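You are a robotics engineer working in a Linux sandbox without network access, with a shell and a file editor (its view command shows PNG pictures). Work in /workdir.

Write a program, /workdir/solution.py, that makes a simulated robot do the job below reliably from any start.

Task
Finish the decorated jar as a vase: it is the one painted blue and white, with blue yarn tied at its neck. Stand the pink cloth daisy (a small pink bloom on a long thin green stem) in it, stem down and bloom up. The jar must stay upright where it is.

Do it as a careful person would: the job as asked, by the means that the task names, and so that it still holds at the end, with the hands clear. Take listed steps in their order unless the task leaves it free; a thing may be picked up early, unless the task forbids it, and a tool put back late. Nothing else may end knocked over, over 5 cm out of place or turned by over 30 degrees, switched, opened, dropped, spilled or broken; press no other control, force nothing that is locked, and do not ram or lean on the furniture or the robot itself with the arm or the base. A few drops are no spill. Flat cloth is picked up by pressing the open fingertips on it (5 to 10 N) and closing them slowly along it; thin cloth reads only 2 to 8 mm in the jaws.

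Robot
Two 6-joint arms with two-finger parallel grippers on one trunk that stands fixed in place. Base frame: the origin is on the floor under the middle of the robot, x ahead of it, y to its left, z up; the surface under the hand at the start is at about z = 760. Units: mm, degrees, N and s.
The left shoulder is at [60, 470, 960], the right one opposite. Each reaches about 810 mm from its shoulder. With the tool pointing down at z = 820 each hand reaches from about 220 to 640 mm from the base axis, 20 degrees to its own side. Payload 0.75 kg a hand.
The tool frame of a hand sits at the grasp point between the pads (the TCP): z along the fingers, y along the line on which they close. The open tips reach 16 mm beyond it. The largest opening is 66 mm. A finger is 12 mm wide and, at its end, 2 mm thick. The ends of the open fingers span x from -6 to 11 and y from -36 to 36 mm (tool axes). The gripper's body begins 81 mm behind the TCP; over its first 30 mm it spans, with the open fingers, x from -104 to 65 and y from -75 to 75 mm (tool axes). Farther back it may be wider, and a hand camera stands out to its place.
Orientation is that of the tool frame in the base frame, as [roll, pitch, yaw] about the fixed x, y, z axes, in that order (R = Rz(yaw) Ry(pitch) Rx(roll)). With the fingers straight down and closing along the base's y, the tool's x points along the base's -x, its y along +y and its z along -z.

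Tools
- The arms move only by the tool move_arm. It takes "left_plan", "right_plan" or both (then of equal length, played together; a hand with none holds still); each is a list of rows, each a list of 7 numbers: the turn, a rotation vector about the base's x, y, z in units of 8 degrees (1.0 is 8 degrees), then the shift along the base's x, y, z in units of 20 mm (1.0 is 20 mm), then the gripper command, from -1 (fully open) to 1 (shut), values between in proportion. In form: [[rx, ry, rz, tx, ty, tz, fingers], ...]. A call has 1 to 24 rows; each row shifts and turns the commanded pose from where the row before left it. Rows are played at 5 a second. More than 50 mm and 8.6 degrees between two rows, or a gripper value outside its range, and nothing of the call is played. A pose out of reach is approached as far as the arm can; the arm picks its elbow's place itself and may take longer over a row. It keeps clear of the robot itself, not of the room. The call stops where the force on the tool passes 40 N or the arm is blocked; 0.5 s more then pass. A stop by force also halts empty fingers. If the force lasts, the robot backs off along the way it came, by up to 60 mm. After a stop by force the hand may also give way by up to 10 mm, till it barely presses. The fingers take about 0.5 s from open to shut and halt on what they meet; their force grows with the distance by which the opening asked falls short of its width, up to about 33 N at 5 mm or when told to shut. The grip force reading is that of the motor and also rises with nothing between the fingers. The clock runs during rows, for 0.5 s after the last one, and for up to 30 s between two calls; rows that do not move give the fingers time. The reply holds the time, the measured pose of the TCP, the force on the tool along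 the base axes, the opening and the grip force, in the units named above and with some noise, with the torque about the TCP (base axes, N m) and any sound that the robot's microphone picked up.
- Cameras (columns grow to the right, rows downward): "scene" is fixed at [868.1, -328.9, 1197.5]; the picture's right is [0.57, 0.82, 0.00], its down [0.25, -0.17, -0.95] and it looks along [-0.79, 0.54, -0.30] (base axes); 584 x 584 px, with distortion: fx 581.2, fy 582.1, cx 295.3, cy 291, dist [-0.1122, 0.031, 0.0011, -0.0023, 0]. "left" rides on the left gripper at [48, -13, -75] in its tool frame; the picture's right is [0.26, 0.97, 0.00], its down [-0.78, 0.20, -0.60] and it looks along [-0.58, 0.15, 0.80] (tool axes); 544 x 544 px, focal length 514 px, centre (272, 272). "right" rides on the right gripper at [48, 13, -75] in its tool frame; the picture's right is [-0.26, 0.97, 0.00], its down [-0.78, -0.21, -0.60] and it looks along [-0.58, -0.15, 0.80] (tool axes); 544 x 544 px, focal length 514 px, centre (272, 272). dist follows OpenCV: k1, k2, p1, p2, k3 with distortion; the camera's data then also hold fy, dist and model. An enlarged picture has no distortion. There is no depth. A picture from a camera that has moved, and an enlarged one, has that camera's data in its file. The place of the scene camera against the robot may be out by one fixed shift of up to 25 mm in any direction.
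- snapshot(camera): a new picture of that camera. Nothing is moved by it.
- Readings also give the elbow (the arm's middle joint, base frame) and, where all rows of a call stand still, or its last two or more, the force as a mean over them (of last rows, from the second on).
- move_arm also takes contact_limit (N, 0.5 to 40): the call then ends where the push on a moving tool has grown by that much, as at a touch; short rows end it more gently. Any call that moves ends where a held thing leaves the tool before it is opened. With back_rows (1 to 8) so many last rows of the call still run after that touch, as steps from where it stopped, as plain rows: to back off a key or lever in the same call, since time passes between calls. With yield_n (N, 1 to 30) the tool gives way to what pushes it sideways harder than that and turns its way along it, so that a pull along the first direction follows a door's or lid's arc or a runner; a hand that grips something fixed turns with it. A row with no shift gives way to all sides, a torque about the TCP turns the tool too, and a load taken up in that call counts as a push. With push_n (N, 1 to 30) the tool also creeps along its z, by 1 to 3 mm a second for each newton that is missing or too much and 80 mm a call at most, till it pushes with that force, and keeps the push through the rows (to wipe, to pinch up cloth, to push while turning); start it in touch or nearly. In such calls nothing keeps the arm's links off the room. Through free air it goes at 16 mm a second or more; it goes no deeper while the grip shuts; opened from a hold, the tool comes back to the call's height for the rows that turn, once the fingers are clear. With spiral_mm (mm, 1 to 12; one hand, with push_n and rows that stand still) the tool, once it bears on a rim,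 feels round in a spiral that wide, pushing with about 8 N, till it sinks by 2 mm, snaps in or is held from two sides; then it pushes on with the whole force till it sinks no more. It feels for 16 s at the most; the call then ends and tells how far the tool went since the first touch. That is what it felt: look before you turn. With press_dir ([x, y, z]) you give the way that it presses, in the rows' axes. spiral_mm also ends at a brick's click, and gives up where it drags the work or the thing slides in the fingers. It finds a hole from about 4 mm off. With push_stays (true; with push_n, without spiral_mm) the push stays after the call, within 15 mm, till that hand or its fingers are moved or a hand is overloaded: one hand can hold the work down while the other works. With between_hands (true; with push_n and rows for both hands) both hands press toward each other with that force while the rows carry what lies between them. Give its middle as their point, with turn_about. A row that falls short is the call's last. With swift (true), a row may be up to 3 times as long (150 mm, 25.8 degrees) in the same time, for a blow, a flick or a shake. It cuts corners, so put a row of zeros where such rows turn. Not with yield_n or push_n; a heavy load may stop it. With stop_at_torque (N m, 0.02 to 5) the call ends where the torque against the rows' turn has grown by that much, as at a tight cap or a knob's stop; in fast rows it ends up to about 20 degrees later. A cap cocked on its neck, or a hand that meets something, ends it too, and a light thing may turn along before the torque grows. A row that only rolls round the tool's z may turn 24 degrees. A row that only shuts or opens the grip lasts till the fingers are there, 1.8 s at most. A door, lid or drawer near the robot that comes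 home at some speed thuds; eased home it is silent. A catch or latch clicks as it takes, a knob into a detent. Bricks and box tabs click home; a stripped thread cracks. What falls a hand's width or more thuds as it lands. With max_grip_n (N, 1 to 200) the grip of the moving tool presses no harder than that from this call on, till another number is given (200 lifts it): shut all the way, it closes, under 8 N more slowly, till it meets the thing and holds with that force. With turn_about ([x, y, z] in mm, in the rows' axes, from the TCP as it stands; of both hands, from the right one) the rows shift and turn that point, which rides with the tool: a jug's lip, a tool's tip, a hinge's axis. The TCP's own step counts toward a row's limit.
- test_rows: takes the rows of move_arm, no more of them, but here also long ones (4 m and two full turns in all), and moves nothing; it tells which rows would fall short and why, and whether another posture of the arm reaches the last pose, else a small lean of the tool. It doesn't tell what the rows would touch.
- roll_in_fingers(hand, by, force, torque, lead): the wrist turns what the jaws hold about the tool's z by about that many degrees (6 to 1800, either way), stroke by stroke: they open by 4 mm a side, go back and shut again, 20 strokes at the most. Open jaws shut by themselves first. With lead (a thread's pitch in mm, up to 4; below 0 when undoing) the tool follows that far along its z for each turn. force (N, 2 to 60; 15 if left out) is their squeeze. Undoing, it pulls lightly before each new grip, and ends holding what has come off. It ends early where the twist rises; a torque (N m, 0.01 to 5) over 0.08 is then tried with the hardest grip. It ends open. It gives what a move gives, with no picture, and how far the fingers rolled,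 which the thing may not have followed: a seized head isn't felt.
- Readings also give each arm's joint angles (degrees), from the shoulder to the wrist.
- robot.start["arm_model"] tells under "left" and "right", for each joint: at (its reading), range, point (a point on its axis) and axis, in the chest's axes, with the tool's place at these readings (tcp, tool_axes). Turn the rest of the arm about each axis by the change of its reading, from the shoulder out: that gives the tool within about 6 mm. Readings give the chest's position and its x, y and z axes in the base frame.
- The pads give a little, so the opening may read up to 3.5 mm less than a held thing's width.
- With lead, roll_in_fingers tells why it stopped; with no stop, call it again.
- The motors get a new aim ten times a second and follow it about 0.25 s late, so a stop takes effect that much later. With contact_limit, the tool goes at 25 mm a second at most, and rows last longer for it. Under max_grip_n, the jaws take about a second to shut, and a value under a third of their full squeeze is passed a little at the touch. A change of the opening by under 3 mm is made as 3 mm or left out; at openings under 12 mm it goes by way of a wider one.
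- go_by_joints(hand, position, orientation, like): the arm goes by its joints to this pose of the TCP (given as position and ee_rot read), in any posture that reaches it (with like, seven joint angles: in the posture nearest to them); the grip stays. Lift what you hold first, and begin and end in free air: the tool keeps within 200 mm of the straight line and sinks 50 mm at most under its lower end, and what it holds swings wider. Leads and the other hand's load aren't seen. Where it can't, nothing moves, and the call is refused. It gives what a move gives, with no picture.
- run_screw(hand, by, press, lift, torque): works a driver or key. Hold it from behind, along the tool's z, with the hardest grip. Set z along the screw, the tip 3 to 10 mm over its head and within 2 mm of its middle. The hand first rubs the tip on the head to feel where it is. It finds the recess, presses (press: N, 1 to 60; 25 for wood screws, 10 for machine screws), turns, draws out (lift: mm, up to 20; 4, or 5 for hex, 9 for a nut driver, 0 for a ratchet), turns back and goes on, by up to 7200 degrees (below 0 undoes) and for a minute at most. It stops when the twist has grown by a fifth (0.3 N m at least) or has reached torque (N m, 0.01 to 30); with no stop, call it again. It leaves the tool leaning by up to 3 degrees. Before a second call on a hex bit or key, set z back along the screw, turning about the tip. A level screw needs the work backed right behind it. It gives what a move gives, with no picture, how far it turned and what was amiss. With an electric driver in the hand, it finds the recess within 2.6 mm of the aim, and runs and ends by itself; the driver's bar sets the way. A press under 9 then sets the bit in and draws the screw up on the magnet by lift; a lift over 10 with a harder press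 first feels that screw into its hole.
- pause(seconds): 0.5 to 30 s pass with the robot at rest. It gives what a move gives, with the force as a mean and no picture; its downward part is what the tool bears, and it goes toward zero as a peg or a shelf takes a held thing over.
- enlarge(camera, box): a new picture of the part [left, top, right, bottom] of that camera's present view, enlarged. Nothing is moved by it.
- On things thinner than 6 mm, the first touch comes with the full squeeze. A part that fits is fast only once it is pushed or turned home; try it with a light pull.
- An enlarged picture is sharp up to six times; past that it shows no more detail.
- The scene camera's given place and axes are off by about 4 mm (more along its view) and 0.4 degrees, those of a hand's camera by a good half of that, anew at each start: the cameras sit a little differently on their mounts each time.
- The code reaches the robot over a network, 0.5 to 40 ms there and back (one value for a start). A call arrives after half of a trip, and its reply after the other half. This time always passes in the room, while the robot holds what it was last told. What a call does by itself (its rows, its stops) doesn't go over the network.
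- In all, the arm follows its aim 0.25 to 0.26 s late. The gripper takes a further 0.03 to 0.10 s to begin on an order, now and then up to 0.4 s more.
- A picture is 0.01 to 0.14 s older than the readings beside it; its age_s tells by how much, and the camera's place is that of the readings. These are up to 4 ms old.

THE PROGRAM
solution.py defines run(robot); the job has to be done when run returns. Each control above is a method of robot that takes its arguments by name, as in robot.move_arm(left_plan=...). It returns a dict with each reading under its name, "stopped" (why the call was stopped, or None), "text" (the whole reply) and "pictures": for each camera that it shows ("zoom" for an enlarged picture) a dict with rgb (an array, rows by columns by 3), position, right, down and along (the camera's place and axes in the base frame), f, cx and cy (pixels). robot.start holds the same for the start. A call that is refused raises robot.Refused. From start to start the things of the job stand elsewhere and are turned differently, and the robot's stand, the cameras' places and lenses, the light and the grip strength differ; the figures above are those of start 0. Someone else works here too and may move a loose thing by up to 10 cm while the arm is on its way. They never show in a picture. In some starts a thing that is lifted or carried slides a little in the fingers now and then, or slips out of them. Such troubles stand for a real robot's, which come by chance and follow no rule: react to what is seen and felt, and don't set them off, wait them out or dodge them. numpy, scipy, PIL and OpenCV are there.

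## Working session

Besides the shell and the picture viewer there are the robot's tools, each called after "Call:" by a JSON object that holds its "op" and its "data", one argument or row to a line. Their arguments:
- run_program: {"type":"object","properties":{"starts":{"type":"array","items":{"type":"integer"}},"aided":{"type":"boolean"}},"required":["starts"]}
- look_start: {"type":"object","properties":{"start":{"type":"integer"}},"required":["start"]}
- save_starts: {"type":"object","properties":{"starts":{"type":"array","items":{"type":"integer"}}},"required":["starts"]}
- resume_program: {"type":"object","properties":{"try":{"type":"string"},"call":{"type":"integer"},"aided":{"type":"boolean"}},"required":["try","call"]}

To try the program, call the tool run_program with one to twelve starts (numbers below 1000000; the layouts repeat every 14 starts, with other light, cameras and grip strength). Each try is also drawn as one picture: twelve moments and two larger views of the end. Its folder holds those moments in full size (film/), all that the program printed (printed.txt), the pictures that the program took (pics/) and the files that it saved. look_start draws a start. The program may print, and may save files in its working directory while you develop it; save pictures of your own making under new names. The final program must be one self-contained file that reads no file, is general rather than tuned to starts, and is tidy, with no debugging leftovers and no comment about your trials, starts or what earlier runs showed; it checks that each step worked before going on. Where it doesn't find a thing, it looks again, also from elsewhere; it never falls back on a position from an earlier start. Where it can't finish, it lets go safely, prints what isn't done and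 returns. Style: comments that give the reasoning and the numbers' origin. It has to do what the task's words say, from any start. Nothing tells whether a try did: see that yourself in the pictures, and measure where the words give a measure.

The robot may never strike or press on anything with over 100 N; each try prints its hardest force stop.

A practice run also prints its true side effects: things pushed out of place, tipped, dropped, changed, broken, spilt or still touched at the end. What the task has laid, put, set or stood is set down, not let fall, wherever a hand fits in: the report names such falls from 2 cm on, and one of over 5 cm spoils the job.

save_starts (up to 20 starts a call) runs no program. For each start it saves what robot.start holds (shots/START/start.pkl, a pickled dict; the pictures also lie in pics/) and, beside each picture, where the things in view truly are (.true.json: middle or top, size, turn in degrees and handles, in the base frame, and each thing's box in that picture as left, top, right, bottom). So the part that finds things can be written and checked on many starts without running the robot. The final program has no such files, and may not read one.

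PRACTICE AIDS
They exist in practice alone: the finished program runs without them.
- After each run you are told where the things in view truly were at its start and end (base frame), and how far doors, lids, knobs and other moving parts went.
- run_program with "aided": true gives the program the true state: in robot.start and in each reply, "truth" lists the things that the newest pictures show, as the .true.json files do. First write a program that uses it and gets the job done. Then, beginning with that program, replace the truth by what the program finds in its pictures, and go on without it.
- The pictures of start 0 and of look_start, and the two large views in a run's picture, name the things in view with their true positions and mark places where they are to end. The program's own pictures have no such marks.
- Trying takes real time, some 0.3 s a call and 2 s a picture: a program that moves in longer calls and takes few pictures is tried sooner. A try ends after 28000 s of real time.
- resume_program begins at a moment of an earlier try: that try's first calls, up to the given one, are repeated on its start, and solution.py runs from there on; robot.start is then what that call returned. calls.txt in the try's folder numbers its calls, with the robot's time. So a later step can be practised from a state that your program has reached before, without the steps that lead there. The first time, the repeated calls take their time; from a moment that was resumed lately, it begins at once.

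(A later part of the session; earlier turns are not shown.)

View /workdir/runs/050_start622/film.png

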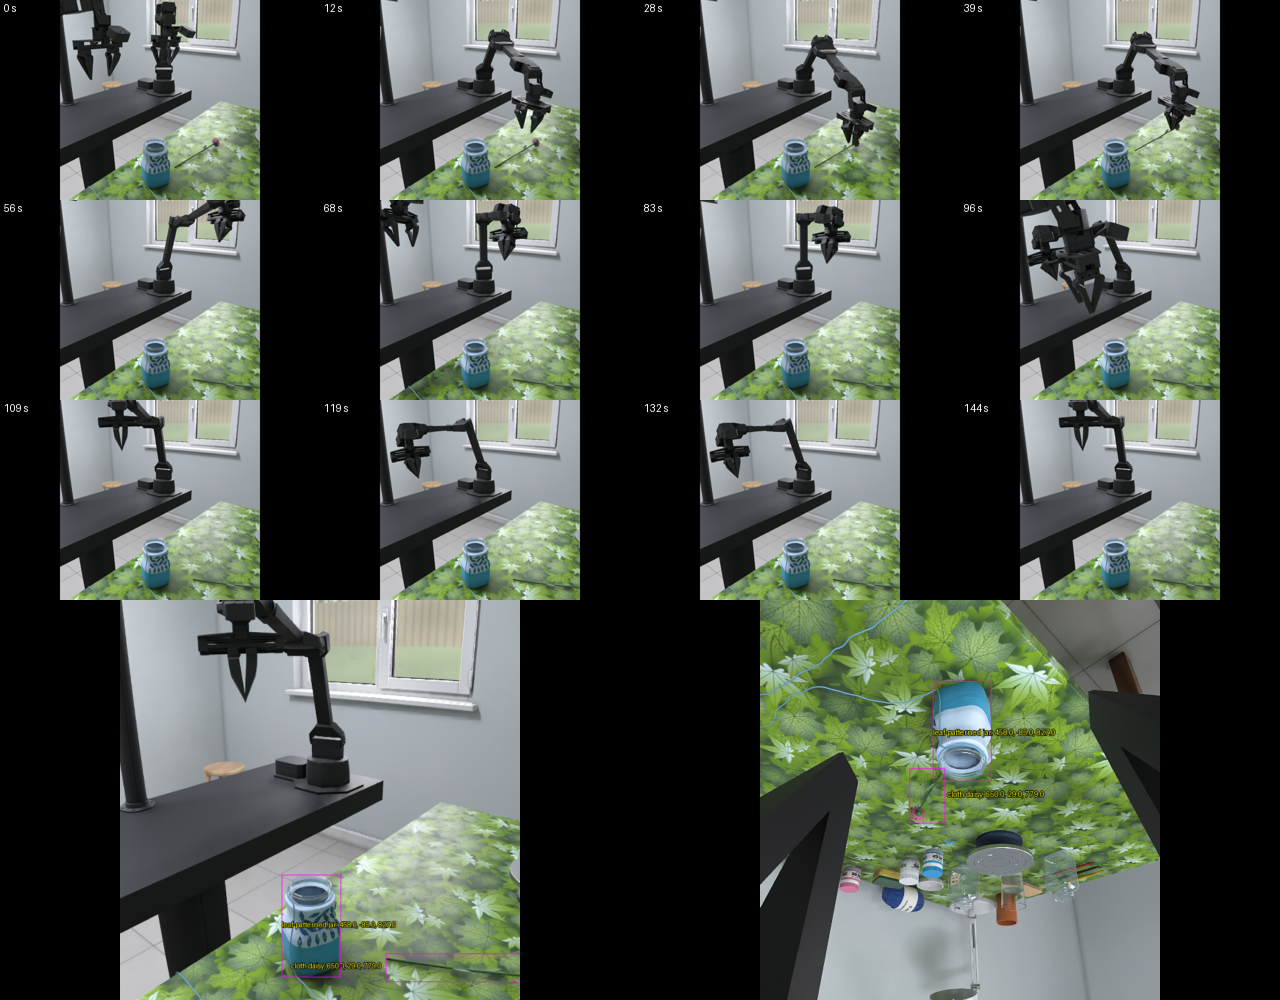

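```bash
cd /workdir && cut -c1-260 runs/050_start622/say.txt | head -90; sed -n 1,200p dev/p1.py
```

```text
[4 2s] look [('s', 176, ([ -0. ,  -0.2,  -0.2,   9.1,   3.5, -10.5])), ('l', 142, ([-3.9,  0.5,  1.5, -3.6, -0.4,  0.2])), ('r', 114, ([-0.7,  0.6, -0.4,  2.5,  0. ,  0.7]))] jar [457.8 -80.4 760. ] 
[5 2s]     bloom 0.54 slid -1.9 
[5 2s]    resting scene 184 [[530.8 220.1 779.3]  [475.1  13.3 761.5]] 
[5 2s]     bloom 0.64 slid 5.1 
[5 2s]    resting left 65 [[530.5 221.  779.9]  [473.5  14.5 762.1]] 
[6 2s]     bloom 0.18 slid -19.9 
[6 2s]    resting right 0 [[ 885.3 -546.5  777.9]  [1082.9 -629.3  760.1]] 
[6 2s] spot [[530.8 220.1 779.3]  [475.1  13.3 761.5]] 
[6 2s] plan (42, 'left', (32, -1, 5, 0), 330) cpu 0.2 
[7 7s] aim right True [ 61.4 -19.9  91.4  -7.4  93.9  12.7] 
[14 12s] look [('s', 498, ([ -0. ,  -0.1,  -0.2,   8.8,   0.6, -10.4])), ('l', 126, ([-3.8, -0.7,  2.4,  0.2,  2.1, -2.2])), ('r', 264, ([-0.9,  0.5, -0.7,  1.8, -1.2, -0.6]))] jar [457.1 -80.2 760. ] 
[14 12s]     traces ['l'] [('l', 48, 68)] spread 0 
[14 12s]     traces ['s', 'r'] [('s', 179, 189), ('r', 141, 189)] spread 67 
[14 12s]     bloom 0.72 slid 3.0 
[14 12s]   lying moved [-0.  -2.5  0.3] height [17.  -0.7] 
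[15 15s]     settle left [ 0.7 -0.2 -0.1] calls 1 
[19 16s] look [('s', 545, ([ -0. ,  -0.1,  -0.3,   8.5,  -0.1, -10.5])), ('l', 154, ([-3.8, -0.6,  2.5,  0.6,  1.8, -3.2]))] jar [461.3 -82.2 760. ] 
[19 16s]     traces ['l'] [('l', 41, 58)] spread 0 
[19 16s]     traces ['s'] [('s', 184, 189)] spread 0 
[19 16s]     bloom 0.62 slid 3.6 
[19 16s]   lying moved [ 0.5 -1.3  0.8] height [17.8 -0.9] 
[23 21s]     settle left [-0.7 -1.   1.9] calls 4 
[27 22s] look [('s', 567, ([  0. ,  -0.1,  -0.3,   8. ,  -0.5, -10.6])), ('l', 178, ([-3.7, -0.7,  2.6,  1. ,  1.6, -3.4]))] jar [460.5 -81.9 760. ] 
[27 22s]     traces ['l'] [('l', 42, 44)] spread 0 
[27 22s]     traces ['s'] [('s', 186, 189)] spread 0 
[27 22s]     bloom 0.59 slid -0.6 
[27 22s]   lying moved [-0.2  0.2 -0.1] height [17.7 -0.7] 
[31 26s]     settle left [ 2.3 -1.8  6. ] calls 4 
[32 28s] fingers 0.4 gap 19.9 at [519.9 188.3 798.2] 
[36 32s]     settle left [-0.4  0.3  0.1] calls 4 
[37 34s] fingers 1.0 gap 1.5 at [523.2 186.  787.9] 
[42 38s] look [('s', 585, ([ -0. ,  -0.1,  -0.3,   8. ,  -1.1, -10.5])), ('l', 38, ([-3.8, -0.9,  2.1, -0.1,  1.4, -2.9]))] jar [461.1 -82.8 760. ] 
[42 38s]     bloom 0.0 slid 0.0 
[42 38s] holds True gap 1.5 calls 0 
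[45 39s] look [('s', 585, ([ -0. ,  -0.1,  -0.3,   8. ,  -1.1, -10.5])), ('r', 304, ([-1. ,  0.5, -0.8,  1.1, -2.1, -0.3]))] jar [456.  -82.4 760. ] 
[47 45s] STOPPED stopped in row 6 (left hand): the held thing left the tool; the commanded pose is now the measured one 
[47 45s] PRINT Trouble: the left arm stopped in row 6 (left hand): the held thing left the tool; the commanded pose is now the measured one 
[47 45s] holds False gap 0.0 calls 0 
[47 45s] PRINT Trouble: the daisy has left the fingers 
[52 46s] look [('s', 585, ([ -0. ,  -0.1,  -0.3,   8. ,  -1.1, -10.5])), ('r', 304, ([-1. ,  0.5, -0.8,  1.1, -2.1, -0.3]))] jar [455.5 -82.7 760. ] 
[54 55s] aim left True [ 12.4  19.3  45.6  25.9 110.4 -81.4] 
[59 56s] look [('s', 737, ([  0. ,  -0.1,  -0.3,   7. ,   0.3, -11.7])), ('l', 245, ([-4.2, -1.2,  1.1,  2.1, -0.2,  4.8]))] jar [456.6 -80.6 760. ] 
[60 59s] aim right True [ 89.6  12.4  55.6 -22.4 111.2  67.7] 
[65 60s] look [('s', 795, ([ -0. ,  -0.1,  -0.3,   7.2,   0.3, -11.6])), ('r', 252, ([-1. ,  0.1, -0.9,  2.5,  0.3,  0.7]))] jar [456.2 -83.8 760. ] 
[65 60s]     stands_in False [299.5 148.3  20.1] 
[66 64s] aim left True [ 32.9  -2.1  89.1  17.8  72.6 -59.7] 
[71 65s] look [('s', 844, ([ -0. ,  -0.1,  -0.3,   7.2,   0.3, -11.6])), ('l', 244, ([-4.7,  0.1,  2. ,  1.1, -2. ,  7. ]))] jar [457.1 -82.9 760. ] 
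[71 65s]     stands_in False [298.6 147.4  20.1] 
[71 65s] stands False 
[75 67s] look [('s', 844, ([ -0. ,  -0.1,  -0.3,   7.2,   0.3, -11.6])), ('l', 244, ([-4.7,  0.1,  2. ,  1.1, -2. ,  7. ])), ('r', 293, ([-1. ,  0.1, -0.9,  2.5,  0.3,  0.6]))] jar [457.  -83.3 760. ] 
[76 67s]     bloom 0.79 slid -0.1 
[76 67s]    resting right 187 [[756.8  65.7 779.5]  [556.   -9.2 761.7]] 
[76 67s] spot [[756.8  65.7 779.5]  [556.   -9.2 761.7]] 
[76 67s] plan None cpu 0.1 
[76 67s] PRINT Trouble: no hand can take the daisy where it lies 
[81 68s] look [('s', 844, ([ -0. ,  -0.1,  -0.3,   7.2,   0.3, -11.6])), ('r', 293, ([-1. ,  0.1, -0.9,  2.5,  0.3,  0.6]))] jar [456.3 -83.6 760. ] 
[82 71s] aim left True [   5.8   31.3   57.9   42.9   94.5 -109. ] 
[87 72s] look [('s', 844, ([ -0. ,  -0.1,  -0.3,   7.2,   0.3, -11.6])), ('l', 268, ([-3.6, -0.9,  2.9,  6. ,  2.8,  6.5]))] jar [456.3 -82.6 760. ] 
[88 75s] aim right True [ 61.9 -20.2  92.5  -8.   93.6  13.7] 
[93 76s] look [('s', 904, ([ -0. ,  -0.1,  -0.3,   7.2,   0.3, -11.6])), ('r', 287, ([-1. ,  0.5, -0.7,  0.9, -1.5, -1.1]))] jar [455.4 -82.3 760. ] 
[93 76s]     stands_in False [301.  146.9  19.7] 
[94 80s] aim left True [ 31.6   0.1  88.4  19.2  72.7 -61. ] 
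[99 81s] look [('s', 904, ([ -0. ,  -0.1,  -0.3,   7.2,   0.3, -11.6])), ('l', 278, ([-4.7, -0. ,  2.1,  2. , -1.7,  6.9]))] jar [457.7 -83.1 760. ] 
[99 81s]     stands_in False [298.8 147.7  19.7] 
[99 81s] stands False 
[103 83s] look [('s', 904, ([ -0. ,  -0.1,  -0.3,   7.2,   0.3, -11.6])), ('l', 278, ([-4.7, -0. ,  2.1,  2. , -1.7,  6.9])), ('r', 287, ([-1. ,  0.5, -0.7,  0.9, -1.5, -1. ]))] jar [456.8 -82.1 760. ] 
[103 83s] spot None 
[104 87s] aim right True [ 27.6  23.4  55.1   5.4  91.9 -39. ] 
[108 88s] look [('s', 957, ([ -0. ,  -0.1,  -0.3,   7.2,   0.3, -11.6])), ('l', 278, ([-4.7, -0. ,  2.1,  2. , -1.7,  6.9])), ('r', 268, ([-0.6,  0.9, -0.6,  1.2, -2.5,  0.1]))] jar [457.7 -84.  760. ] 
[109 88s]     bloom 0.67 slid 0.5 
[109 88s]    resting right 179 [[757.6  63.8 779.5]  [556.5 -10.2 761.7]] 
[110 88s]     bloom 0.11 slid 1.4 
[110 88s]    resting right 0 [[704.8 577.9 779.6]  [500.5 642.5 761.8]] 
[110 88s] spot [[757.6  63.8 779.5]  [556.5 -10.2 761.7]] 
[110 88s] plan None cpu 0.1 
[110 88s] PRINT Trouble: no hand can take the daisy where it lies 
[115 90s] look [('s', 957, ([ -0. ,  -0.1,  -0.3,   7.2,   0.3, -11.6])), ('r', 268, ([-0.6,  0.9, -0.6,  1.2, -2.5,  0.1]))] jar [458.2 -86.1 760. ] 
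[116 95s] aim left True [ 95.6  29.7  60.2 -41.1  91.   72.1] 
[121 96s] look [('s', 957, ([ -0. ,  -0.1,  -0.3,   7.2,   0.3, -11.6])), ('l', 242, ([-2.7,  3.3, -0.4, -9. ,  1.6, -7.3]))] jar [456.4 -83.1 760. ] 
[121 96s]     stands_in False [307.7 154.5   6.4] 
[121 96s]     stands_in False [294.2 140.6  27.4] 
[122 101s] aim right True [ 44.8 -36.3 102.3  -0.6  92.6 -14.7] 
[127 102s] look [('s', 999, ([ -0. ,  -0.1,  -0.3,   7.2,   0.3, -11.7])), ('r', 263, ([-0.8,  0.7, -0.7, -0.2, -0.4, -1.7]))] jar [455.3 -82.3 760. ] 
[127 102s]     stands_in False [308.7 153.7   6.4] 
[127 102s]     stands_in False [295.2 139.8  27.4] 
[127 102s]     stands_in False [312.5 153.9   6. ] 
[127 102s]     stands_in False [289.9 138.9  28.8] 
[128 106s] aim left True [ 74.7  20.7  46.4 -12.3 103.9  29. ] 
[133 107s] look [('s', 999, ([ -0. ,  -0.1,  -0.3,   7.2,   0.3, -11.7])), ('l', 235, ([-3.8,  1.9, -0.2, -8.4, -1.4, -1. ]))] jar [455.  -81.8 760. ] 
[133 107s]     stands_in False [309.  153.2   6.4] 
"""Stands the pink cloth daisy in the blue and white jar.

The arms are soft and their readings are some degrees off, so nothing is placed by readings alone:

1. The print of the table cloth ties all pictures together and gives the true pose of each camera and hand.
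2. The jar is found by its two colours, the daisy as a pink spot with a straight green stem running from it.
3. One hand pinches the stem just under the bloom and turns level, so that the stem hangs plumb.
4. The scene camera and the other hand's camera guide the stem through the mouth and down to the jar's floor.
5. The hand opens and draws back, and the cameras check that the daisy stands.

A step that fails raises Trouble; the hand backs out and the job goes on from what is then seen.
Units are mm and degrees, places are in the base frame, and a pose is (position, rotation matrix).
"""
import itertools
from collections import Counter, namedtuple

import cv2
import numpy as np
from scipy.optimize import least_squares
from scipy.spatial.transform import Rotation

UP = np.array([0.0, 0.0, 1.0])
TABLE_Z = 760.0  # Given with the task.

# Measured sizes of the two things. The jar is 81 mm square with round corners; its radius is taken over the corners.
JAR_HEIGHT, JAR_RADIUS, JAR_FLOOR, MOUTH_RADIUS = 135.0, 44.0, 8.0, 28.0
DAISY_LENGTH, BLOOM_RADIUS, STEM_RADIUS = 215.0, 21.0, 1.7
LYING_Z = TABLE_Z + 19.5  # A lying daisy rests on its petals and its tip: this is the middle of its bloom.
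STANDING_Z = TABLE_Z + 205  # The same for a daisy that leans in the jar by the 20 to 25 degrees that the mouth allows.

# Gripper commands. Ajar (43 mm) leaves the bloom in sight; narrow (20 mm) keeps yarn beside the stem out of the pinch.
OPEN, AJAR, NARROW, SHUT = -1.0, -0.3, 0.4, 1.0
SQUEEZE = 15  # N: plenty for a few grams, and half of what the fingers can do.
# Tool axes, from the gripper's description. The stem is pinched in the middle of the fingers' width and 9 mm from
# their ends, so that the ends pass over any yarn that lies under a daisy propped up by its bloom.
PINCH = np.array([2.5, 0.0, 7.0])
FINGERTIPS = np.array([[x, y, 16.0] for x in (-6, 11) for y in (-11, 11)])
# Balls (x, y, z, radius) that cover the wrist, the gripper's body, its camera and the open fingers, in tool axes.
HAND_BALLS = np.array([
    [0, 0, -200, 42], [0, 0, -150, 42], [0, 0, -100, 30], [0, 52, -98, 28], [0, -52, -98, 28],
    [-78, 0, -104, 33], [-42, 0, -118, 26], [48, 0, -85, 20],
    [0, 42, -58, 26], [0, -42, -58, 26], [0, 34, -24, 16], [0, -34, -24, 16]], float)
# The robot's own stand, measured: the box of the plank that carries the arms, and the pole behind it.
PLANK = np.array([[-290.0, -630.0, 770.0], [165.0, 630.0, 840.0]])
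POLE = np.array([-250.0, 0.0])

HOVER = 80.0  # Height over the grasp where the arm's swings begin and end; joint friction eats up to 20 mm of it.
LEAN = 8.0  # The daisy is let go leaning away from the hand, so that it tips away from the fingers.
RETREAT = 110.0  # Takes the fingers past the bloom whichever way it leans: 70 mm of lean, its radius and a margin.


class Trouble(Exception):
    """A step did not work."""


# ---------------------------------------------------------------- geometry

def unit(v):
    return v / np.linalg.norm(v, axis=-1, keepdims=True)


def flat(v):
    """The horizontal direction of v."""
    return unit(v * np.array([1.0, 1.0, 0.0]))


def turn(axis, degrees):
    """Rotation matrix (or a stack of them) about a unit axis."""
    return Rotation.from_rotvec(np.multiply.outer(np.radians(degrees), axis)).as_matrix()


def level(degrees):
    """Horizontal unit vector(s) with this heading."""
    a = np.radians(degrees)
    return np.stack([np.cos(a), np.sin(a), np.zeros_like(a)], -1)


def angle_about(axis, a, b):
    """Signed angle that turns a towards b about the axis."""
    return np.degrees(np.arctan2(axis @ np.cross(a, b), a @ b - (a @ axis) * (b @ axis)))


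def angle_between(a, b):
    return np.degrees(np.arctan2(np.linalg.norm(np.cross(a, b)), a @ b))


def acute(a, b):
    """The angle between two lines, 0 to 90 degrees."""
    return 90 - abs(90 - angle_between(a, b))


def align(a, b):
    """Smallest rotation that takes the unit vector a to b."""
    return turn(unit(np.cross(a, b) + 1e-12), angle_between(a, b))


def distance(a, b):
    return np.linalg.norm(a - b, axis=-1)


def ramp(value, low, high):
    """0 below low, 1 above high, and linear between them."""
    return np.clip((value - low) / (high - low), 0, 1)


def square_grid(steps):
    """All horizontal offsets with x and y taken from the steps."""
    return np.stack(np.meshgrid(steps, steps, 0.0), -1).reshape(-1, 3)


class Rod:
    """The daisy's axis: the middle of the bloom's top, and the unit vector from the stem's tip towards it."""

    def __init__(self, top, axis):
        self.top, self.axis = np.asarray(top, float), unit(np.asarray(axis, float))

    @classmethod
    def resting(cls, top, heading):
        """With the tip on the table."""
        top = np.r_[top[:2], max(top[2], TABLE_Z + STEM_RADIUS)]
        rise = min((top[2] - TABLE_Z - STEM_RADIUS) / DAISY_LENGTH, 0.85)
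        return cls(top, np.sqrt(1 - rise ** 2) * level(heading) + rise * UP)

    @property
    def tip(self):
        return self.at(DAISY_LENGTH)

    def at(self, from_top):
        return self.top - np.multiply.outer(from_top, self.axis)

    def at_height(self, z):
        return self.top + self.axis * (z - self.top[2]) / self.axis[2]

    def ends(self):
        return self.at([0, DAISY_LENGTH])

    def turned(self, from_top, axis):
        """Swung about one of its points into this direction."""
        return Rod(self.at(from_top) + from_top * axis, axis)

    def placed(self, position, rotation):
        """From the axes of a tool at this pose to the base frame."""
        return Rod(position + rotation @ self.top, rotation @ self.axis)

    def held_by(self, position, rotation):
        """From the base frame to the axes of a tool at this pose."""
        return Rod((self.top - position) @ rotation, self.axis @ rotation)


# ---------------------------------------------------------------- cameras

def camera_pose(picture):
    axes = np.column_stack([picture["right"], picture["down"], picture["along"]])
    return np.array(picture["position"], float), Rotation.from_matrix(axes).as_matrix()


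def sample(image, pixels):
    """Interpolated values of an image at an array of pixel places."""
    grid = pixels.reshape(-1, pixels.shape[-2], 2).astype(np.float32)
    values = cv2.remap(image, grid, None, cv2.INTER_LINEAR, borderMode=cv2.BORDER_REPLICATE)
    return values.reshape(pixels.shape[:-1] + image.shape[2:])


class Station:
    """One placing of a camera, with the error of its given pose: a turn (degrees) about a pivot, and a shift (mm)."""

    def __init__(self, name, pivot, error=np.zeros(6)):
        self.name, self.pivot, self.error = name, np.array(pivot, float), error
        self.matches = 0  # How many spots of the cloth tie it to other stations.

    def correct(self, position, rotation, error=None):
        """The true pose of something that is read at this one."""
        error = self.error if error is None else error
        fix = cv2.Rodrigues(np.radians(error[:3]))[0]
        return self.pivot + fix @ (position - self.pivot) + error[3:], fix @ rotation

    def reading_for(self, position, rotation):
        """What the tool has to read to be truly at this pose; on a short way its error travels with it."""
        return position - self.error[3:], cv2.Rodrigues(np.radians(self.error[:3]))[0].T @ rotation


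class View:
    """A picture with its camera model and its colour maps (0 to 1)."""

    def __init__(self, picture, station):
        self.station, self.given = station, camera_pose(picture)
        self.focal = np.array([picture["f"], picture.get("fy", picture["f"])])
        self.centre = np.array([picture["cx"], picture["cy"]]) - 0.5
        self.dist = np.array(picture.get("dist", np.zeros(5)), float)
        self.size = np.array(picture["rgb"].shape[1::-1])
        # Differences of logarithms are colour ratios, which stay the same in light and shade. The ramps lie between
        # each thing's colour and the cloth's, with about 0.1 to spare for a camera's colour cast.
        self.log = np.log(picture["rgb"].astype(np.float32) + 8)
        red, green, blue = cv2.GaussianBlur(self.log, (0, 0), 0.8).transpose(2, 0, 1)
        self.pink = ramp(red - green, 0.15, 0.35) * ramp(blue - green + 0.15 * (red - green), -0.05, 0.08)
        self.blue = ramp(green - red, 0.3, 0.5) * ramp(blue - green, -0.12, 0.02)
        self.white = ramp(blue - green, -0.12, -0.02) * (1 - self.blue) * ramp(green - np.median(green), -0.9, -0.5)
        self.cloth = cv2.blur(ramp(2 * green - red - blue, 0.05, 0.25) * ramp(green - blue, 0.0, 0.1), (9, 9))
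        # Green against red tells the stem from the cloth best; the other two channels vary more within the print.
        self.tint = np.dstack([green - red, 0.4 * (green - blue), 0.35 * green])
```

```bash
cd /workdir && cat dev/e_j.py; python3 dev/e_j.py 050_start622 43 48; cat dev/e_far.py; cat dev/h_drop.py; cat dev/h_relay.py; cat dev/h_grasps.py
```

```text
import sys,pickle,numpy as np
log=pickle.load(open(f'runs/{sys.argv[1]}/log.pkl','rb')); a,b=int(sys.argv[2]),int(sys.argv[3])
for i,(name,kw,out,tag) in enumerate(log):
    if a<=i<=b and name in('move_arm','go_by_joints'):
        n='left' if 'left_plan' in kw or kw.get('hand')=='left' else 'right'
        rows=np.array(kw.get(n+'_plan',[[0]*7])); j=out[n+'_joint angles']
        print(i,tag,n,len(rows),np.round(rows[:,3:6].sum(0)*20,1),np.round(rows[:,:3].sum(0)*8,1),'->',out[n+'_position'],out[n+'_ee_rot'],j[:2]+j[3:],out[n+'_wrist_force'],out['stopped'] or '', [l for l in out['text'].split('\n') if 'short' in l or 'reach' in l])
46 bring_over_jar left 19 [  66.4 -110.2  268.6] [ 28.2 -69.6 -48.6] -> [597.4, 72.9, 1119.7] [-134.4, 62.5, -137.1] [47.2, 33.2, 55.7, -61.5, 45.0, 88.6] [11.3, -11.6, -0.2]  []
47 bring_over_jar left 19 [-136.  -157.5   13. ] [ 17.8 -16.6 -28.8] -> [553.0, 1.3, 1159.3] [-133.5, 76.0, -150.8] [53.1, 32.0, 56.1, -71.0, 36.6, 83.6] [-4.1, 5.0, -2.0] stopped in row 6 (left hand): the held thing left the tool; the commanded pose is now the measured one []
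# far placements: how many goes until the corrected grasp is in reach
import sys,pickle,numpy as np,time
sys.path.insert(0,'dev')
from replay import load
from collections import Counter
np.set_printoptions(precision=0,suppress=True,linewidth=200)
m=load('dev/main.py')
class R: pass
log=pickle.load(open('runs/021_start322/log.pkl','rb')); r=R(); r.start=log[0][2]
arms=[m.Arm(r,n) for n in('left','right')]
eye=np.array(r.start['pictures']['scene']['position'])
jar=np.array([458,-85,760.]); d=m.Rod.resting(np.array([572,121,779.5]),84.)
f=[]
for k in range(4):
    p=m.plan_pick(arms,d,jar,eye,f); f.append(p); print(round(p.cost),p.arm.name,tuple(p.grasp),p.hover,p.carry and (p.carry.heading,p.carry.joints[:,2]))
rng=np.random.default_rng(int(sys.argv[1])); out=Counter()
L=[(455,115,91,405,-64),(405,232,-93,536,-87),(216,-702,-162,34,-927),(390,196,-137,545,79),(406,242,-35,411,-44),(377,164,-150,488,-59),(498,105,75,458,-85),(419,75,98,443,-114),(459,78,7,489,-51),(333,88,-72,460,-29),(370,247,-93,472,-84),(443,162,-106,503,-88),(361,141,-168,468,-87),(427,-12,146,479,-318)]
for n in range(int(sys.argv[2])):
    x,y,h,jx,jy=L[n%14]; jar=np.array([jx,jy,760.]); h+=rng.uniform(-15,15)
    mid=np.array([x,y,0.])+rng.uniform(80,115)*m.level(rng.uniform(0,360))
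    d=m.Rod.resting(np.r_[(mid+107*m.level(h))[:2],m.LYING_Z],h)
    pts=d.at(np.linspace(0,215,12))
    if m.distance(pts[:,:2],jar[:2]).min()<62 or (n%14!=2 and pts[0,0]<230) or (n%14==2 and pts[0,1]>-665): continue
    err={a.name:np.r_[rng.normal(0,3,3),rng.normal(0,4,3)] for a in arms}; f=[]; res='5x'
    for k in range(5):
        p=m.plan_pick(arms,d,jar,eye,f)
        if p is None: res='none'; break
        f.append(p); st=m.Station('x',np.zeros(3),err[p.arm.name])
        if p.arm.solve(*st.reading_for(*m.grasp_pose(d,p.grasp)),least=-5) is not None:
            res=('carry' if p.carry else 'relay')+str(k); break
    out[res]+=1
    if res!='carry0': print(res,n%14,d.top[:2],round(h),[(p.arm.name,tuple(p.grasp)) for p in f],flush=True)
print(out)
# hook: the daisy is dropped on purpose at some point of the first carry, to test the recovery
_fo=Arm.follow; _n=[0]
def _f(s,path):
    if not s.hold or _n[0]: return _fo(s,path)
    _n[0]=1
    f=[0.15,0.3,0.45,0.6,0.8,1.0][int(abs(s.position[0])*10+abs(s.position[1])*10)%6]
    k=max(2,int(len(path)*f)); _fo(s,path[:k])
    _print('HOOK drop at',f,s.position)
    s.fingers(NARROW); s.fingers(SHUT); s.slipped=True
    raise Trouble('hook: left the tool')
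Arm.follow=_f
# hook: the arm that would be chosen first is made unable to reach the jar, and must hand the daisy on over the table
_pp=plan_pick; _ins=insertions; _first=[]
def insertions(arm,hold,jar):
    if not _first or arm is not _first[0]:
        yield from _ins(arm,hold,jar)
def plan_pick(arms,daisy,jar,eye,failed=()):
    if _first: return _pp(arms,daisy,jar,eye,failed)
    arm=_pp(arms,daisy,jar,eye).arm
    other=[a for a in arms if a is not arm][0]
    if not reaches_jar(other,jar):
        _print('HOOK other arm cannot reach'); _first.append(None); return _pp(arms,daisy,jar,eye)
    _first.append(arm)
    out=_pp([arm],daisy,jar,eye); _print('HOOK',arm.name,out.grasp,out.carry)
    return out
# hook: force odd grasps, chosen by the start's readings
_pp=plan_pick; _n=[0]
def plan_pick(arms,daisy,jar,eye,failed=()):
    global GRASPS
    _n[0]+=1
    if _n[0]>1: return _pp(arms,daisy,jar,eye,failed)
    k=int(abs(daisy.top[0])*1e6+abs(daisy.top[1])*1e5)%6
    sel=[lambda g:g.side==1 and g.from_top<50, lambda g:g.from_top==135, lambda g:g.from_top==170, lambda g:g.tilt==25 and g.from_top<50, lambda g:g.tilt==-30 and g.from_top<50, lambda g:g.roll==10 and g.side==1 and g.from_top<50][k]
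    full=GRASPS; rj=reaches_jar
    able=[a for a in arms if rj(a,jar)]
    G['reaches_jar']=lambda a,j:a in able
    GRASPS=[g for g in full if sel(g)]
    out=_pp(arms,daisy,jar,eye)
    GRASPS=full; G['reaches_jar']=rj
    _print('HOOK',k,out and out.grasp,out and bool(out.carry))
    return out or _pp(arms,daisy,jar,eye)
```

```bash
cd /workdir && sed -n 200,640p dev/p1.py
```

```text
        self.tint = np.dstack([green - red, 0.4 * (green - blue), 0.35 * green])

    @property
    def pose(self):
        return self.station.correct(*self.given)

    @property
    def eye(self):
        return self.pose[0]

    def project(self, points):
        eye, axes = self.pose
        local = (points - eye) @ axes
        spots = np.clip(local[..., :2] / np.maximum(local[..., 2:], 1e-3), -3, 3)
        if self.dist.any():
            k1, k2, p1, p2, k3 = self.dist
            x, y = spots[..., 0], spots[..., 1]
            r2 = np.minimum(x * x + y * y, 1)  # The lens model holds in the picture only; far outside it folds back.
            gain = 1 + r2 * (k1 + r2 * (k2 + r2 * k3))
            spots = np.stack([x * gain + 2 * p1 * x * y + p2 * (r2 + 2 * x * x),
                              y * gain + p1 * (r2 + 2 * y * y) + 2 * p2 * x * y], -1)
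        return spots * self.focal + self.centre

    def rays(self, pixels):
        spots = ((pixels - self.centre) / self.focal).reshape(-1, 1, 2)
        spots = cv2.undistortPoints(spots, np.eye(3), self.dist).reshape(-1, 2)
        return unit(np.c_[spots, np.ones(len(spots))] @ self.pose[1].T)

    def down_to(self, rays, z):
        """Where the rays reach this height; those that do not sink end far away."""
        return self.eye + rays * (z - self.eye[2]) / np.minimum(rays[..., 2:], -0.02)

    def scale(self, points):
        """Pixels per millimetre at these points."""
        eye, axes = self.pose
        return self.focal[0] / np.maximum((points - eye) @ axes[:, 2], 1.0)

    def inside(self, pixels):
        return ((pixels >= 0) & (pixels <= self.size - 1)).all(-1)

    def shows(self, points):
        return self.inside(self.project(points))

    def read(self, image, points):
        """A colour map's values at points of the room; 0 outside the picture."""
        pixels = self.project(points)
        return sample(image, pixels) * self.inside(pixels)


def tied(views):
    """The views whose pose the cloth has confirmed, or all if there is none."""
    return [view for view in views if view.station.matches] or views


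class Cloth:
    """A plan of where bare cloth has been seen, in cells of 25 mm as far out as the arms reach."""

    STEPS = np.arange(-1300, 1301, 25.0)
    CELLS = (TABLE_Z * UP + square_grid(STEPS)).reshape(len(STEPS), len(STEPS), 3)

    def __init__(self):
        self.bare = np.zeros(self.CELLS.shape[:2], np.float32)

    def add(self, view):
        self.bare[view.read(view.cloth, self.CELLS) > 0.6] = 1

    def places(self):
        return self.CELLS[::2, ::2][self.bare[::2, ::2] > 0]

    def is_bare_round(self, daisy):
        """Whether there is room for a lying daisy, and for open fingers beside it."""
        beside = np.outer([-35, 0, 35], unit(np.cross(UP, daisy.axis)))
        points = daisy.at(np.linspace(-30, DAISY_LENGTH + 10, 10))[:, None] + beside
        return sample(self.bare, (points[..., :2] - self.STEPS[0]) / 25).min() > 0.5


def table_to_camera(position, rotation):
    """Homography from table points (x, y, 1) to directions in the camera."""
    return rotation.T @ np.column_stack([[1, 0, 0], [0, 1, 0], TABLE_Z * UP - position])


class Patch:
    """The cloth's print in one picture, as features of its plan view at 1 mm a pixel.

    Plan views look alike from all sides and need no turning or scaling to be compared.
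    """

    def __init__(self, view):
        self.station, self.given = view.station, view.given
        self.drawn_by = table_to_camera(*view.pose)
        self.points, self.looks = np.zeros((0, 2)), None
        grid = np.stack(np.meshgrid(*[np.linspace(0, n - 1, 16) for n in view.size]), -1).reshape(-1, 2)
        ground = view.down_to(view.rays(grid), TABLE_Z)
        # Seen at less than 15 degrees (sine 1 / 3.8) the print is too smeared to be of use.
        ground = ground[distance(ground, view.eye) < 3.8 * (view.eye[2] - TABLE_Z), :2]
        if len(ground) < 8:
            return
        middle = np.median(ground, 0)
        low, high = np.maximum(ground.min(0), middle - 450), np.minimum(ground.max(0), middle + 450)
        x, y = np.meshgrid(np.arange(low[0], high[0] + 20), np.arange(low[1], high[1] + 20))
        pixels = view.project(np.stack([x, y, np.full_like(x, TABLE_Z)], -1))
        blur = np.clip(0.3 * view.scale(np.r_[middle, TABLE_Z]), 0.3, 3)
        grey = sample(cv2.GaussianBlur(view.log[..., :2].mean(-1), (0, 0), blur), pixels)
        # Whatever is wider than a printed leaf's lobe is lighting and is taken out.
        grey = np.clip(128 + 130 * (grey - cv2.GaussianBlur(grey, (0, 0), 12)), 0, 255).astype(np.uint8)
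        cloth = view.inside(pixels) & (cv2.GaussianBlur(sample(view.cloth, pixels), (0, 0), 5) > 0.3)
        sift = cv2.SIFT_create(contrastThreshold=0.02)
        found = sift.detect(grey, cv2.erode(cloth.astype(np.uint8), np.ones((9, 9))))
        found = sorted({k.pt: k for k in found if k.size < 16}.values(), key=lambda k: -k.response)[:1200]
        if len(found) >= 12:
            unturned = [cv2.KeyPoint(*k.pt, k.size, 0, k.response, k.octave) for k in found]
            found, self.looks = sift.compute(grey, unturned)
            self.points = np.array([k.pt for k in found]) + low

    def to_table(self, error=None):
        """Homography from the plan view as it was drawn to the table."""
        return np.linalg.solve(table_to_camera(*self.station.correct(*self.given, error)), self.drawn_by)

    def placed(self):
        return cv2.perspectiveTransform(self.points[None], self.to_table())[0]

    def match(self, other):
        """Pairs of plan points that show the same spot of the cloth in both patches, or None."""
        # The print repeats, so only partners within what 6 degrees make at arm's length are considered.
        near = (distance(self.placed()[:, None], other.placed()) < 130).astype(np.uint8)
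        pairs = [m for m in cv2.BFMatcher().knnMatch(self.looks, other.looks, 2, mask=near) if len(m) == 2]
        pairs = np.array([(a.queryIdx, a.trainIdx) for a, b in pairs if a.distance < 0.8 * b.distance])
        # Any 4 pairs fit a homography; 14 do not by chance.
        if len(pairs) < 14:
            return None
        mine, theirs = self.points[pairs[:, 0]], other.points[pairs[:, 1]]
        good = np.flatnonzero(cv2.findHomography(mine, theirs, cv2.RANSAC, 1.5)[1])
        if len(set(pairs[good, 1])) < 14:
            return None
        good = good[::len(good) // 60 + 1]
        return mine[good], theirs[good]


class Survey:
    """Finds the errors of all stations from the spots of cloth that their pictures share."""

    def __init__(self):
        self.stations, self.patches, self.links = [], [], []

    def add(self, view):
        new = Patch(view)
        if not len(new.points):
            return
        if view.station not in self.stations:
            self.stations.append(view.station)
        shared = [(view.shows(np.c_[p.placed(), np.full(len(p.points), TABLE_Z)]).sum(), p)
                  for p in self.patches if p.station is not view.station]
        links = []
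        # A handful of partners fixes a pose; more only cost time.
        for _, old in sorted(shared, key=lambda s: -s[0])[:8]:
            pairs = new.match(old) if len(links) < 5 else None
            if pairs is not None:
                links.append((new, old, *pairs))
        if links and not self.adjust(self.links + links):
            return
        for _, old, points, _ in links:
            new.station.matches += len(points)
            old.station.matches += len(points)
        self.patches.append(new)
        self.links += links

    def adjust(self, links):
        """Fits the scene's station and the 8 newest of the hands. False if the links cannot all be right."""
        hands = [s for s in self.stations if s.name != "scene"]
        free = [s for s in self.stations if s not in hands[:-8]]
        links = [k for k in links if k[0].station in free or k[1].station in free]
        patches = {p for k in links for p in k[:2]}
        # Standard deviations from the robot's description: the scene camera is true in its axes but shifted by up
        # to 25 mm, a hand is some millimetres and 2 to 6 degrees off. A feature is good to about 0.8 mm.
        spread = np.array([np.repeat([0.3, 12] if s.name == "scene" else [3, 4], 3) for s in free])

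        def misfit(errors):
            error_of = dict(zip(free, errors.reshape(-1, 6)))
            maps = {p: p.to_table(error_of.get(p.station)) for p in patches}
            gaps = [cv2.perspectiveTransform(b[None], np.linalg.solve(maps[p], maps[q]))[0] - a for p, q, a, b in links]
            return np.r_[np.concatenate(gaps).ravel() / 0.8, errors / spread.ravel()]

        fit = least_squares(misfit, np.concatenate([s.error for s in free]), xtol=1e-4, ftol=1e-5, max_nfev=25)
        errors = fit.x.reshape(-1, 6)
        if np.abs(errors / spread).max() > 4.5 or np.percentile(np.abs(fit.fun), 98) > 3:
            return False
        for station, error in zip(free, errors):
            station.error = error
        return True


# ---------------------------------------------------------------- finding things

def spots(view, image):
    """(ray, solid angle) of each patch of a colour map that is more than grain."""
    _, _, stats, centres = cv2.connectedComponentsWithStats(cv2.dilate((image > 0.5).astype(np.uint8), np.ones((3, 3))))
    return [(view.rays(centre)[0], area / view.focal.prod())
            for centre, area in zip(centres[1:], stats[1:, cv2.CC_STAT_AREA]) if area > 12]


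def bloom_sized(solid_angle, far):
    """A bloom shows 1400 mm2 of its face, more with blur, and little when it is edge on and half hidden."""
    return 70 < solid_angle * far ** 2 < 2800


def blooms_at(view, z):
    """Where the pink spots of a view would be at this height, if they then have a bloom's size."""
    places = [(view.down_to(ray, z), size) for ray, size in spots(view, view.pink)]
    return [place for place, size in places if bloom_sized(size, distance(place, view.eye))]


def blooms_in_space(views):
    """Places where two cameras both see a pink spot of a bloom's size."""
    sightings = [(view, *spot) for view in views for spot in spots(view, view.pink)]
    places = []
    for (a, ray_a, size_a), (b, ray_b, size_b) in itertools.combinations(sightings, 2):
        if 15 < angle_between(ray_a, ray_b) < 165:
            far_a, far_b = np.linalg.lstsq(np.column_stack([ray_a, -ray_b]), b.eye - a.eye, rcond=None)[0]
            on_a, on_b = a.eye + far_a * ray_a, b.eye + far_b * ray_b
            # The middles of two views of one bloom differ by up to half its radius.
            if min(far_a, far_b) > 0 and distance(on_a, on_b) < 12:
                if bloom_sized(size_a, far_a) and bloom_sized(size_b, far_b):
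                    places.append((on_a + on_b) / 2)
    return places


def jar_fit(view, places):
    """How well a jar at each place agrees with the picture (up to 1), and its shares of blue and white.

    The jar is blue up to 55 mm and white from there to its shoulder at 110 mm. Blue beside it or ahead of its foot
    counts against a place: that centres the fit and rules out blue things of another size. What the picture cuts
    off lowers the fit of all places alike, or it would pull the jar into the picture.
    """
    towards = flat(view.eye - places.mean(0))
    front = turn(UP, np.arange(-80, 81, 16)) @ towards
    sides = np.outer([-47, -43, 43, 47], np.cross(UP, towards))

    def mean_at(image, ring, heights):
        points = places[:, None] + (ring[:, None] + np.outer(heights, UP)).reshape(-1, 3)
        shown = view.shows(points)
        return view.read(image, points).sum(1) / np.maximum(shown.sum(1), 1) * shown.mean()

    blue = mean_at(view.blue, 37 * front, np.arange(3, 50, 6.5))
    white = mean_at(view.white, 36 * front, np.arange(64, 106, 8))
    spill = mean_at(view.blue, sides, [12, 24, 36, 48]) + mean_at(view.blue, 46 * front, [0])
    return 0.6 * blue + 0.4 * white - 0.3 * spill, blue, white


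def climb_to_jar(views, place):
    """The place near this one where a jar fits all views best, and its fit in the best view that shows both colours."""
    # Two wide passes, since the blue leaves on the white part can put the first guess far out, then a fine one.
    for reach in (50, 30, 10):
        places = place + square_grid(np.linspace(-reach, reach, 17))
        fits = np.array([jar_fit(view, places) for view in views])
        total = fits[:, 0].sum(0)
        weights = np.maximum(total - 0.97 * total.max(), 0) + 1e-9
        place = weights @ places / weights.sum()
    score, blue, white = fits[:, :, total.argmax()].T
    return np.max(score * (blue > 0.55) * (white > 0.3)), place


def find_jar(views, in_reach):
    """The middle of the jar's foot, or None if no view shows more than half of it."""
    guesses = []
    for view in views:
        for ray, size in spots(view, view.blue):
            # The blue band's face is about 4400 mm2; its middle is 28 mm up and as far ahead of the jar's axis.
            face = view.down_to(ray, TABLE_Z + 28)
            place = face - 28 * UP + 28 * flat(ray)
            if 400 < size * distance(face, view.eye) ** 2 < 11000 and in_reach(place):
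                if all(distance(place, guess) > 20 for guess in guesses):
                    guesses.append(place)
    return max([(0.5, None)] + [climb_to_jar(views, guess) for guess in guesses], key=lambda found: found[0])[1]


def stem_evidence(view, points, axes):
    """For lines sampled at points (n, m, 3): how much each sample looks like a piece of stem, -0.3 to 1.

    The cloth is green too, so colour is not enough. A stem differs from what lies on both sides of it in the same
    way, is a purer green than that, and hardly changes along its length.
    """
    middle = view.project(points)
    step = view.project(points + STEM_RADIUS * unit(np.cross(axes[:, None], points - view.eye))) - middle
    left, inner_a, inner_b, right = (sample(view.tint, middle + k * step) for k in (-1.9, -0.35, 0.35, 1.9))
    inner = (inner_a + inner_b) / 2
    contrast = np.sqrt(np.maximum(((inner - left) * (inner - right)).sum(-1), 0))
    greener = np.minimum(inner_a[..., 0], inner_b[..., 0]) - np.maximum(left[..., 0], right[..., 0])
    change = distance(inner[:, 1:], inner[:, :-1])
    change = np.minimum(np.c_[change[:, :1], change], np.c_[change, change[:, -1:]])
    green = ramp(inner[..., 0], 0.05, 0.22) * ramp(inner[..., 1], 0.0, 0.08)
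    # The print's own grain makes about 0.04 in these units, a plainly visible stem 0.2.
    evidence = (contrast + np.clip(greener, -0.1, 0.1) - 1.5 * change - 0.04) / 0.15
    return np.clip(evidence, -0.3, 1) * green * view.inside(middle)


# The stem in one view: how many mm of it were seen, its line, and the samples' places along it with their evidence.
Trace = namedtuple("Trace", "view seen rod marks evidence")


def trace(view, guess, pivot, spin, swing, slide, span):
    """The best line within this swing about the spin axis and this sideways slide of the guess.

    Pivot and span are measured from the daisy's top. The first pass steps by less than the stem's radius, so that
    it cannot be missed; the second refines it.
    """
    marks = np.linspace(*span, 36)
    centre, axis = guess.at(pivot), guess.axis
    pitch = np.degrees(STEM_RADIUS / np.abs(marks - pivot).max())
    for turns, slides in ((np.arange(-swing, swing, pitch), np.arange(-slide, slide + 0.1, 1.25)),
                          (np.linspace(-1.5, 1.5, 13) * pitch, np.linspace(-1.5, 1.5, 11))):
        axes = np.repeat(turn(spin, turns) @ axis, len(slides), 0)
        centres = centre + unit(np.cross(spin, axes)) * np.tile(slides, len(turns))[:, None]
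        evidence = stem_evidence(view, centres[:, None] + (pivot - marks)[:, None] * axes[:, None], axes)
        best = evidence.sum(1).argmax()
        centre, axis = centres[best], axes[best]
    return Trace(view, evidence[best].mean() * np.ptp(marks), Rod(centre + pivot * axis, axis), marks, evidence[best])


def traces_near(views, guess, pivot, swing, slide, span):
    """The stem's line in each view that shows it near the guess, the clearest first."""
    traces = []
    for view in views:
        marks = np.linspace(*span, 40)
        marks = marks[view.shows(guess.at(marks))]
        side = np.cross(unit(guess.at(pivot) - view.eye), guess.axis)
        # A piece under 20 mm, or one seen within 15 degrees of end on, has no direction to speak of.
        if len(marks) and np.ptp(marks) > 20 and np.linalg.norm(side) > 0.25:
            found = trace(view, guess, pivot, unit(np.cross(guess.axis, side)), swing, slide, marks[[0, -1]])
            # What the print gives by chance grows with the root of the length and stays under twice that.
            if found.seen > 2 * np.sqrt(np.ptp(marks)):
                traces.append(found)
    return sorted(traces, key=lambda t: -t.seen)


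def spread_of(traces):
    """The widest angle between the traces' planes of sight."""
    normals = [np.cross(t.rod.axis, t.rod.top - t.view.eye) for t in traces]
    return max([acute(a, b) for a, b in itertools.combinations(normals, 2)], default=0)


def fuse(guess, traces, slack=np.full(6, 25.0)):
    """The rod that lies in the planes of sight of all traces; what they leave open stays as guessed.

    Slack is the guess's uncertainty (mm) in x, y and z of the top and of the tip; a clear trace is good to 0.5 mm.
    """
    rows, sums = [np.eye(6) / slack], [guess.ends().ravel() / slack]
    for view, _, rod, marks, evidence in traces:
        normal = unit(np.cross(rod.axis, rod.top - view.eye))
        share, weight = marks / DAISY_LENGTH, np.maximum(evidence, 0) / 3
        rows.append(weight[:, None] * np.c_[np.outer(1 - share, normal), np.outer(share, normal)])
        sums.append(weight * (normal @ view.eye))
    top, tip = np.linalg.lstsq(np.vstack(rows), np.concatenate(sums), rcond=None)[0].reshape(2, 3)
    return Rod(top, top - tip)


def slide_to_bloom(views, rod, reach):
    """Moves the rod along itself till its top is in the bloom. Returns the best view's fit (up to 1) and the Rod."""
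    shifts = np.arange(-reach, reach + 0.1, 0.5)
    spokes = turn(rod.axis, np.arange(0, 360, 15)) @ unit(np.cross(rod.axis, views[0].eye - rod.top))

    def ring(view, radius, depth):
        return view.read(view.pink, rod.at(depth - shifts)[:, None] + radius * spokes).mean(1)

    # The petals form a shallow cup: two rings that lie on it should be pink, two just outside it should not.
    fits = np.array([ring(v, 10, 6) + ring(v, 15, 3.5) - ring(v, 27, 1) - ring(v, 27, 7) for v in views]) / 2
    total = fits.sum(0)
    weights = np.maximum(total - 0.85 * total.max(), 0) + 1e-9
    return fits[:, total.argmax()].max(), Rod(rod.at(-weights @ shifts / weights.sum()), rod.axis)


def resting_daisy(view, bloom):
    """The best Trace of all headings from a pink spot; nothing counts as seen if the spot has no bloom's shape."""
    found = trace(view, Rod.resting(bloom, 0.0), 0, UP, 180, 10, (20, DAISY_LENGTH - 8))
    fit, rod = slide_to_bloom([view], found.rod, 20)
    return found._replace(seen=found.seen * (fit > 0.2), rod=rod)


def stands_in(jar, bloom, views):
    """Whether the bloom's daisy is in the jar: it is high up, off to one side, and two views show a stem to the rim."""
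    # With the tip on the jar's floor, the mouth leaves the bloom about 55 mm off the axis. One that hangs on the
    # jar's wall leans farther.
    if max(abs(bloom[2] - STANDING_Z), abs(distance(bloom[:2], jar[:2]) - 55)) > 30:
        return False
    rim = jar + JAR_HEIGHT * UP + (MOUTH_RADIUS - STEM_RADIUS) * flat(bloom - jar)
    return len(traces_near(views, Rod(bloom, bloom - rim), 0, 15, 6, (20, 80))) > 1


def yarn_under(view, daisy, grasp):
    """Whether there is blue on the table where the fingertips will close."""
    along = flat(daisy.axis)
    sweep = square_grid(np.linspace(-1, 1, 21)) @ np.array([10 * along, 13 * np.cross(UP, along), UP])
    return view.read(view.blue, np.r_[daisy.at(grasp.from_top)[:2], TABLE_Z + 2] + sweep).mean() > 0.02
```

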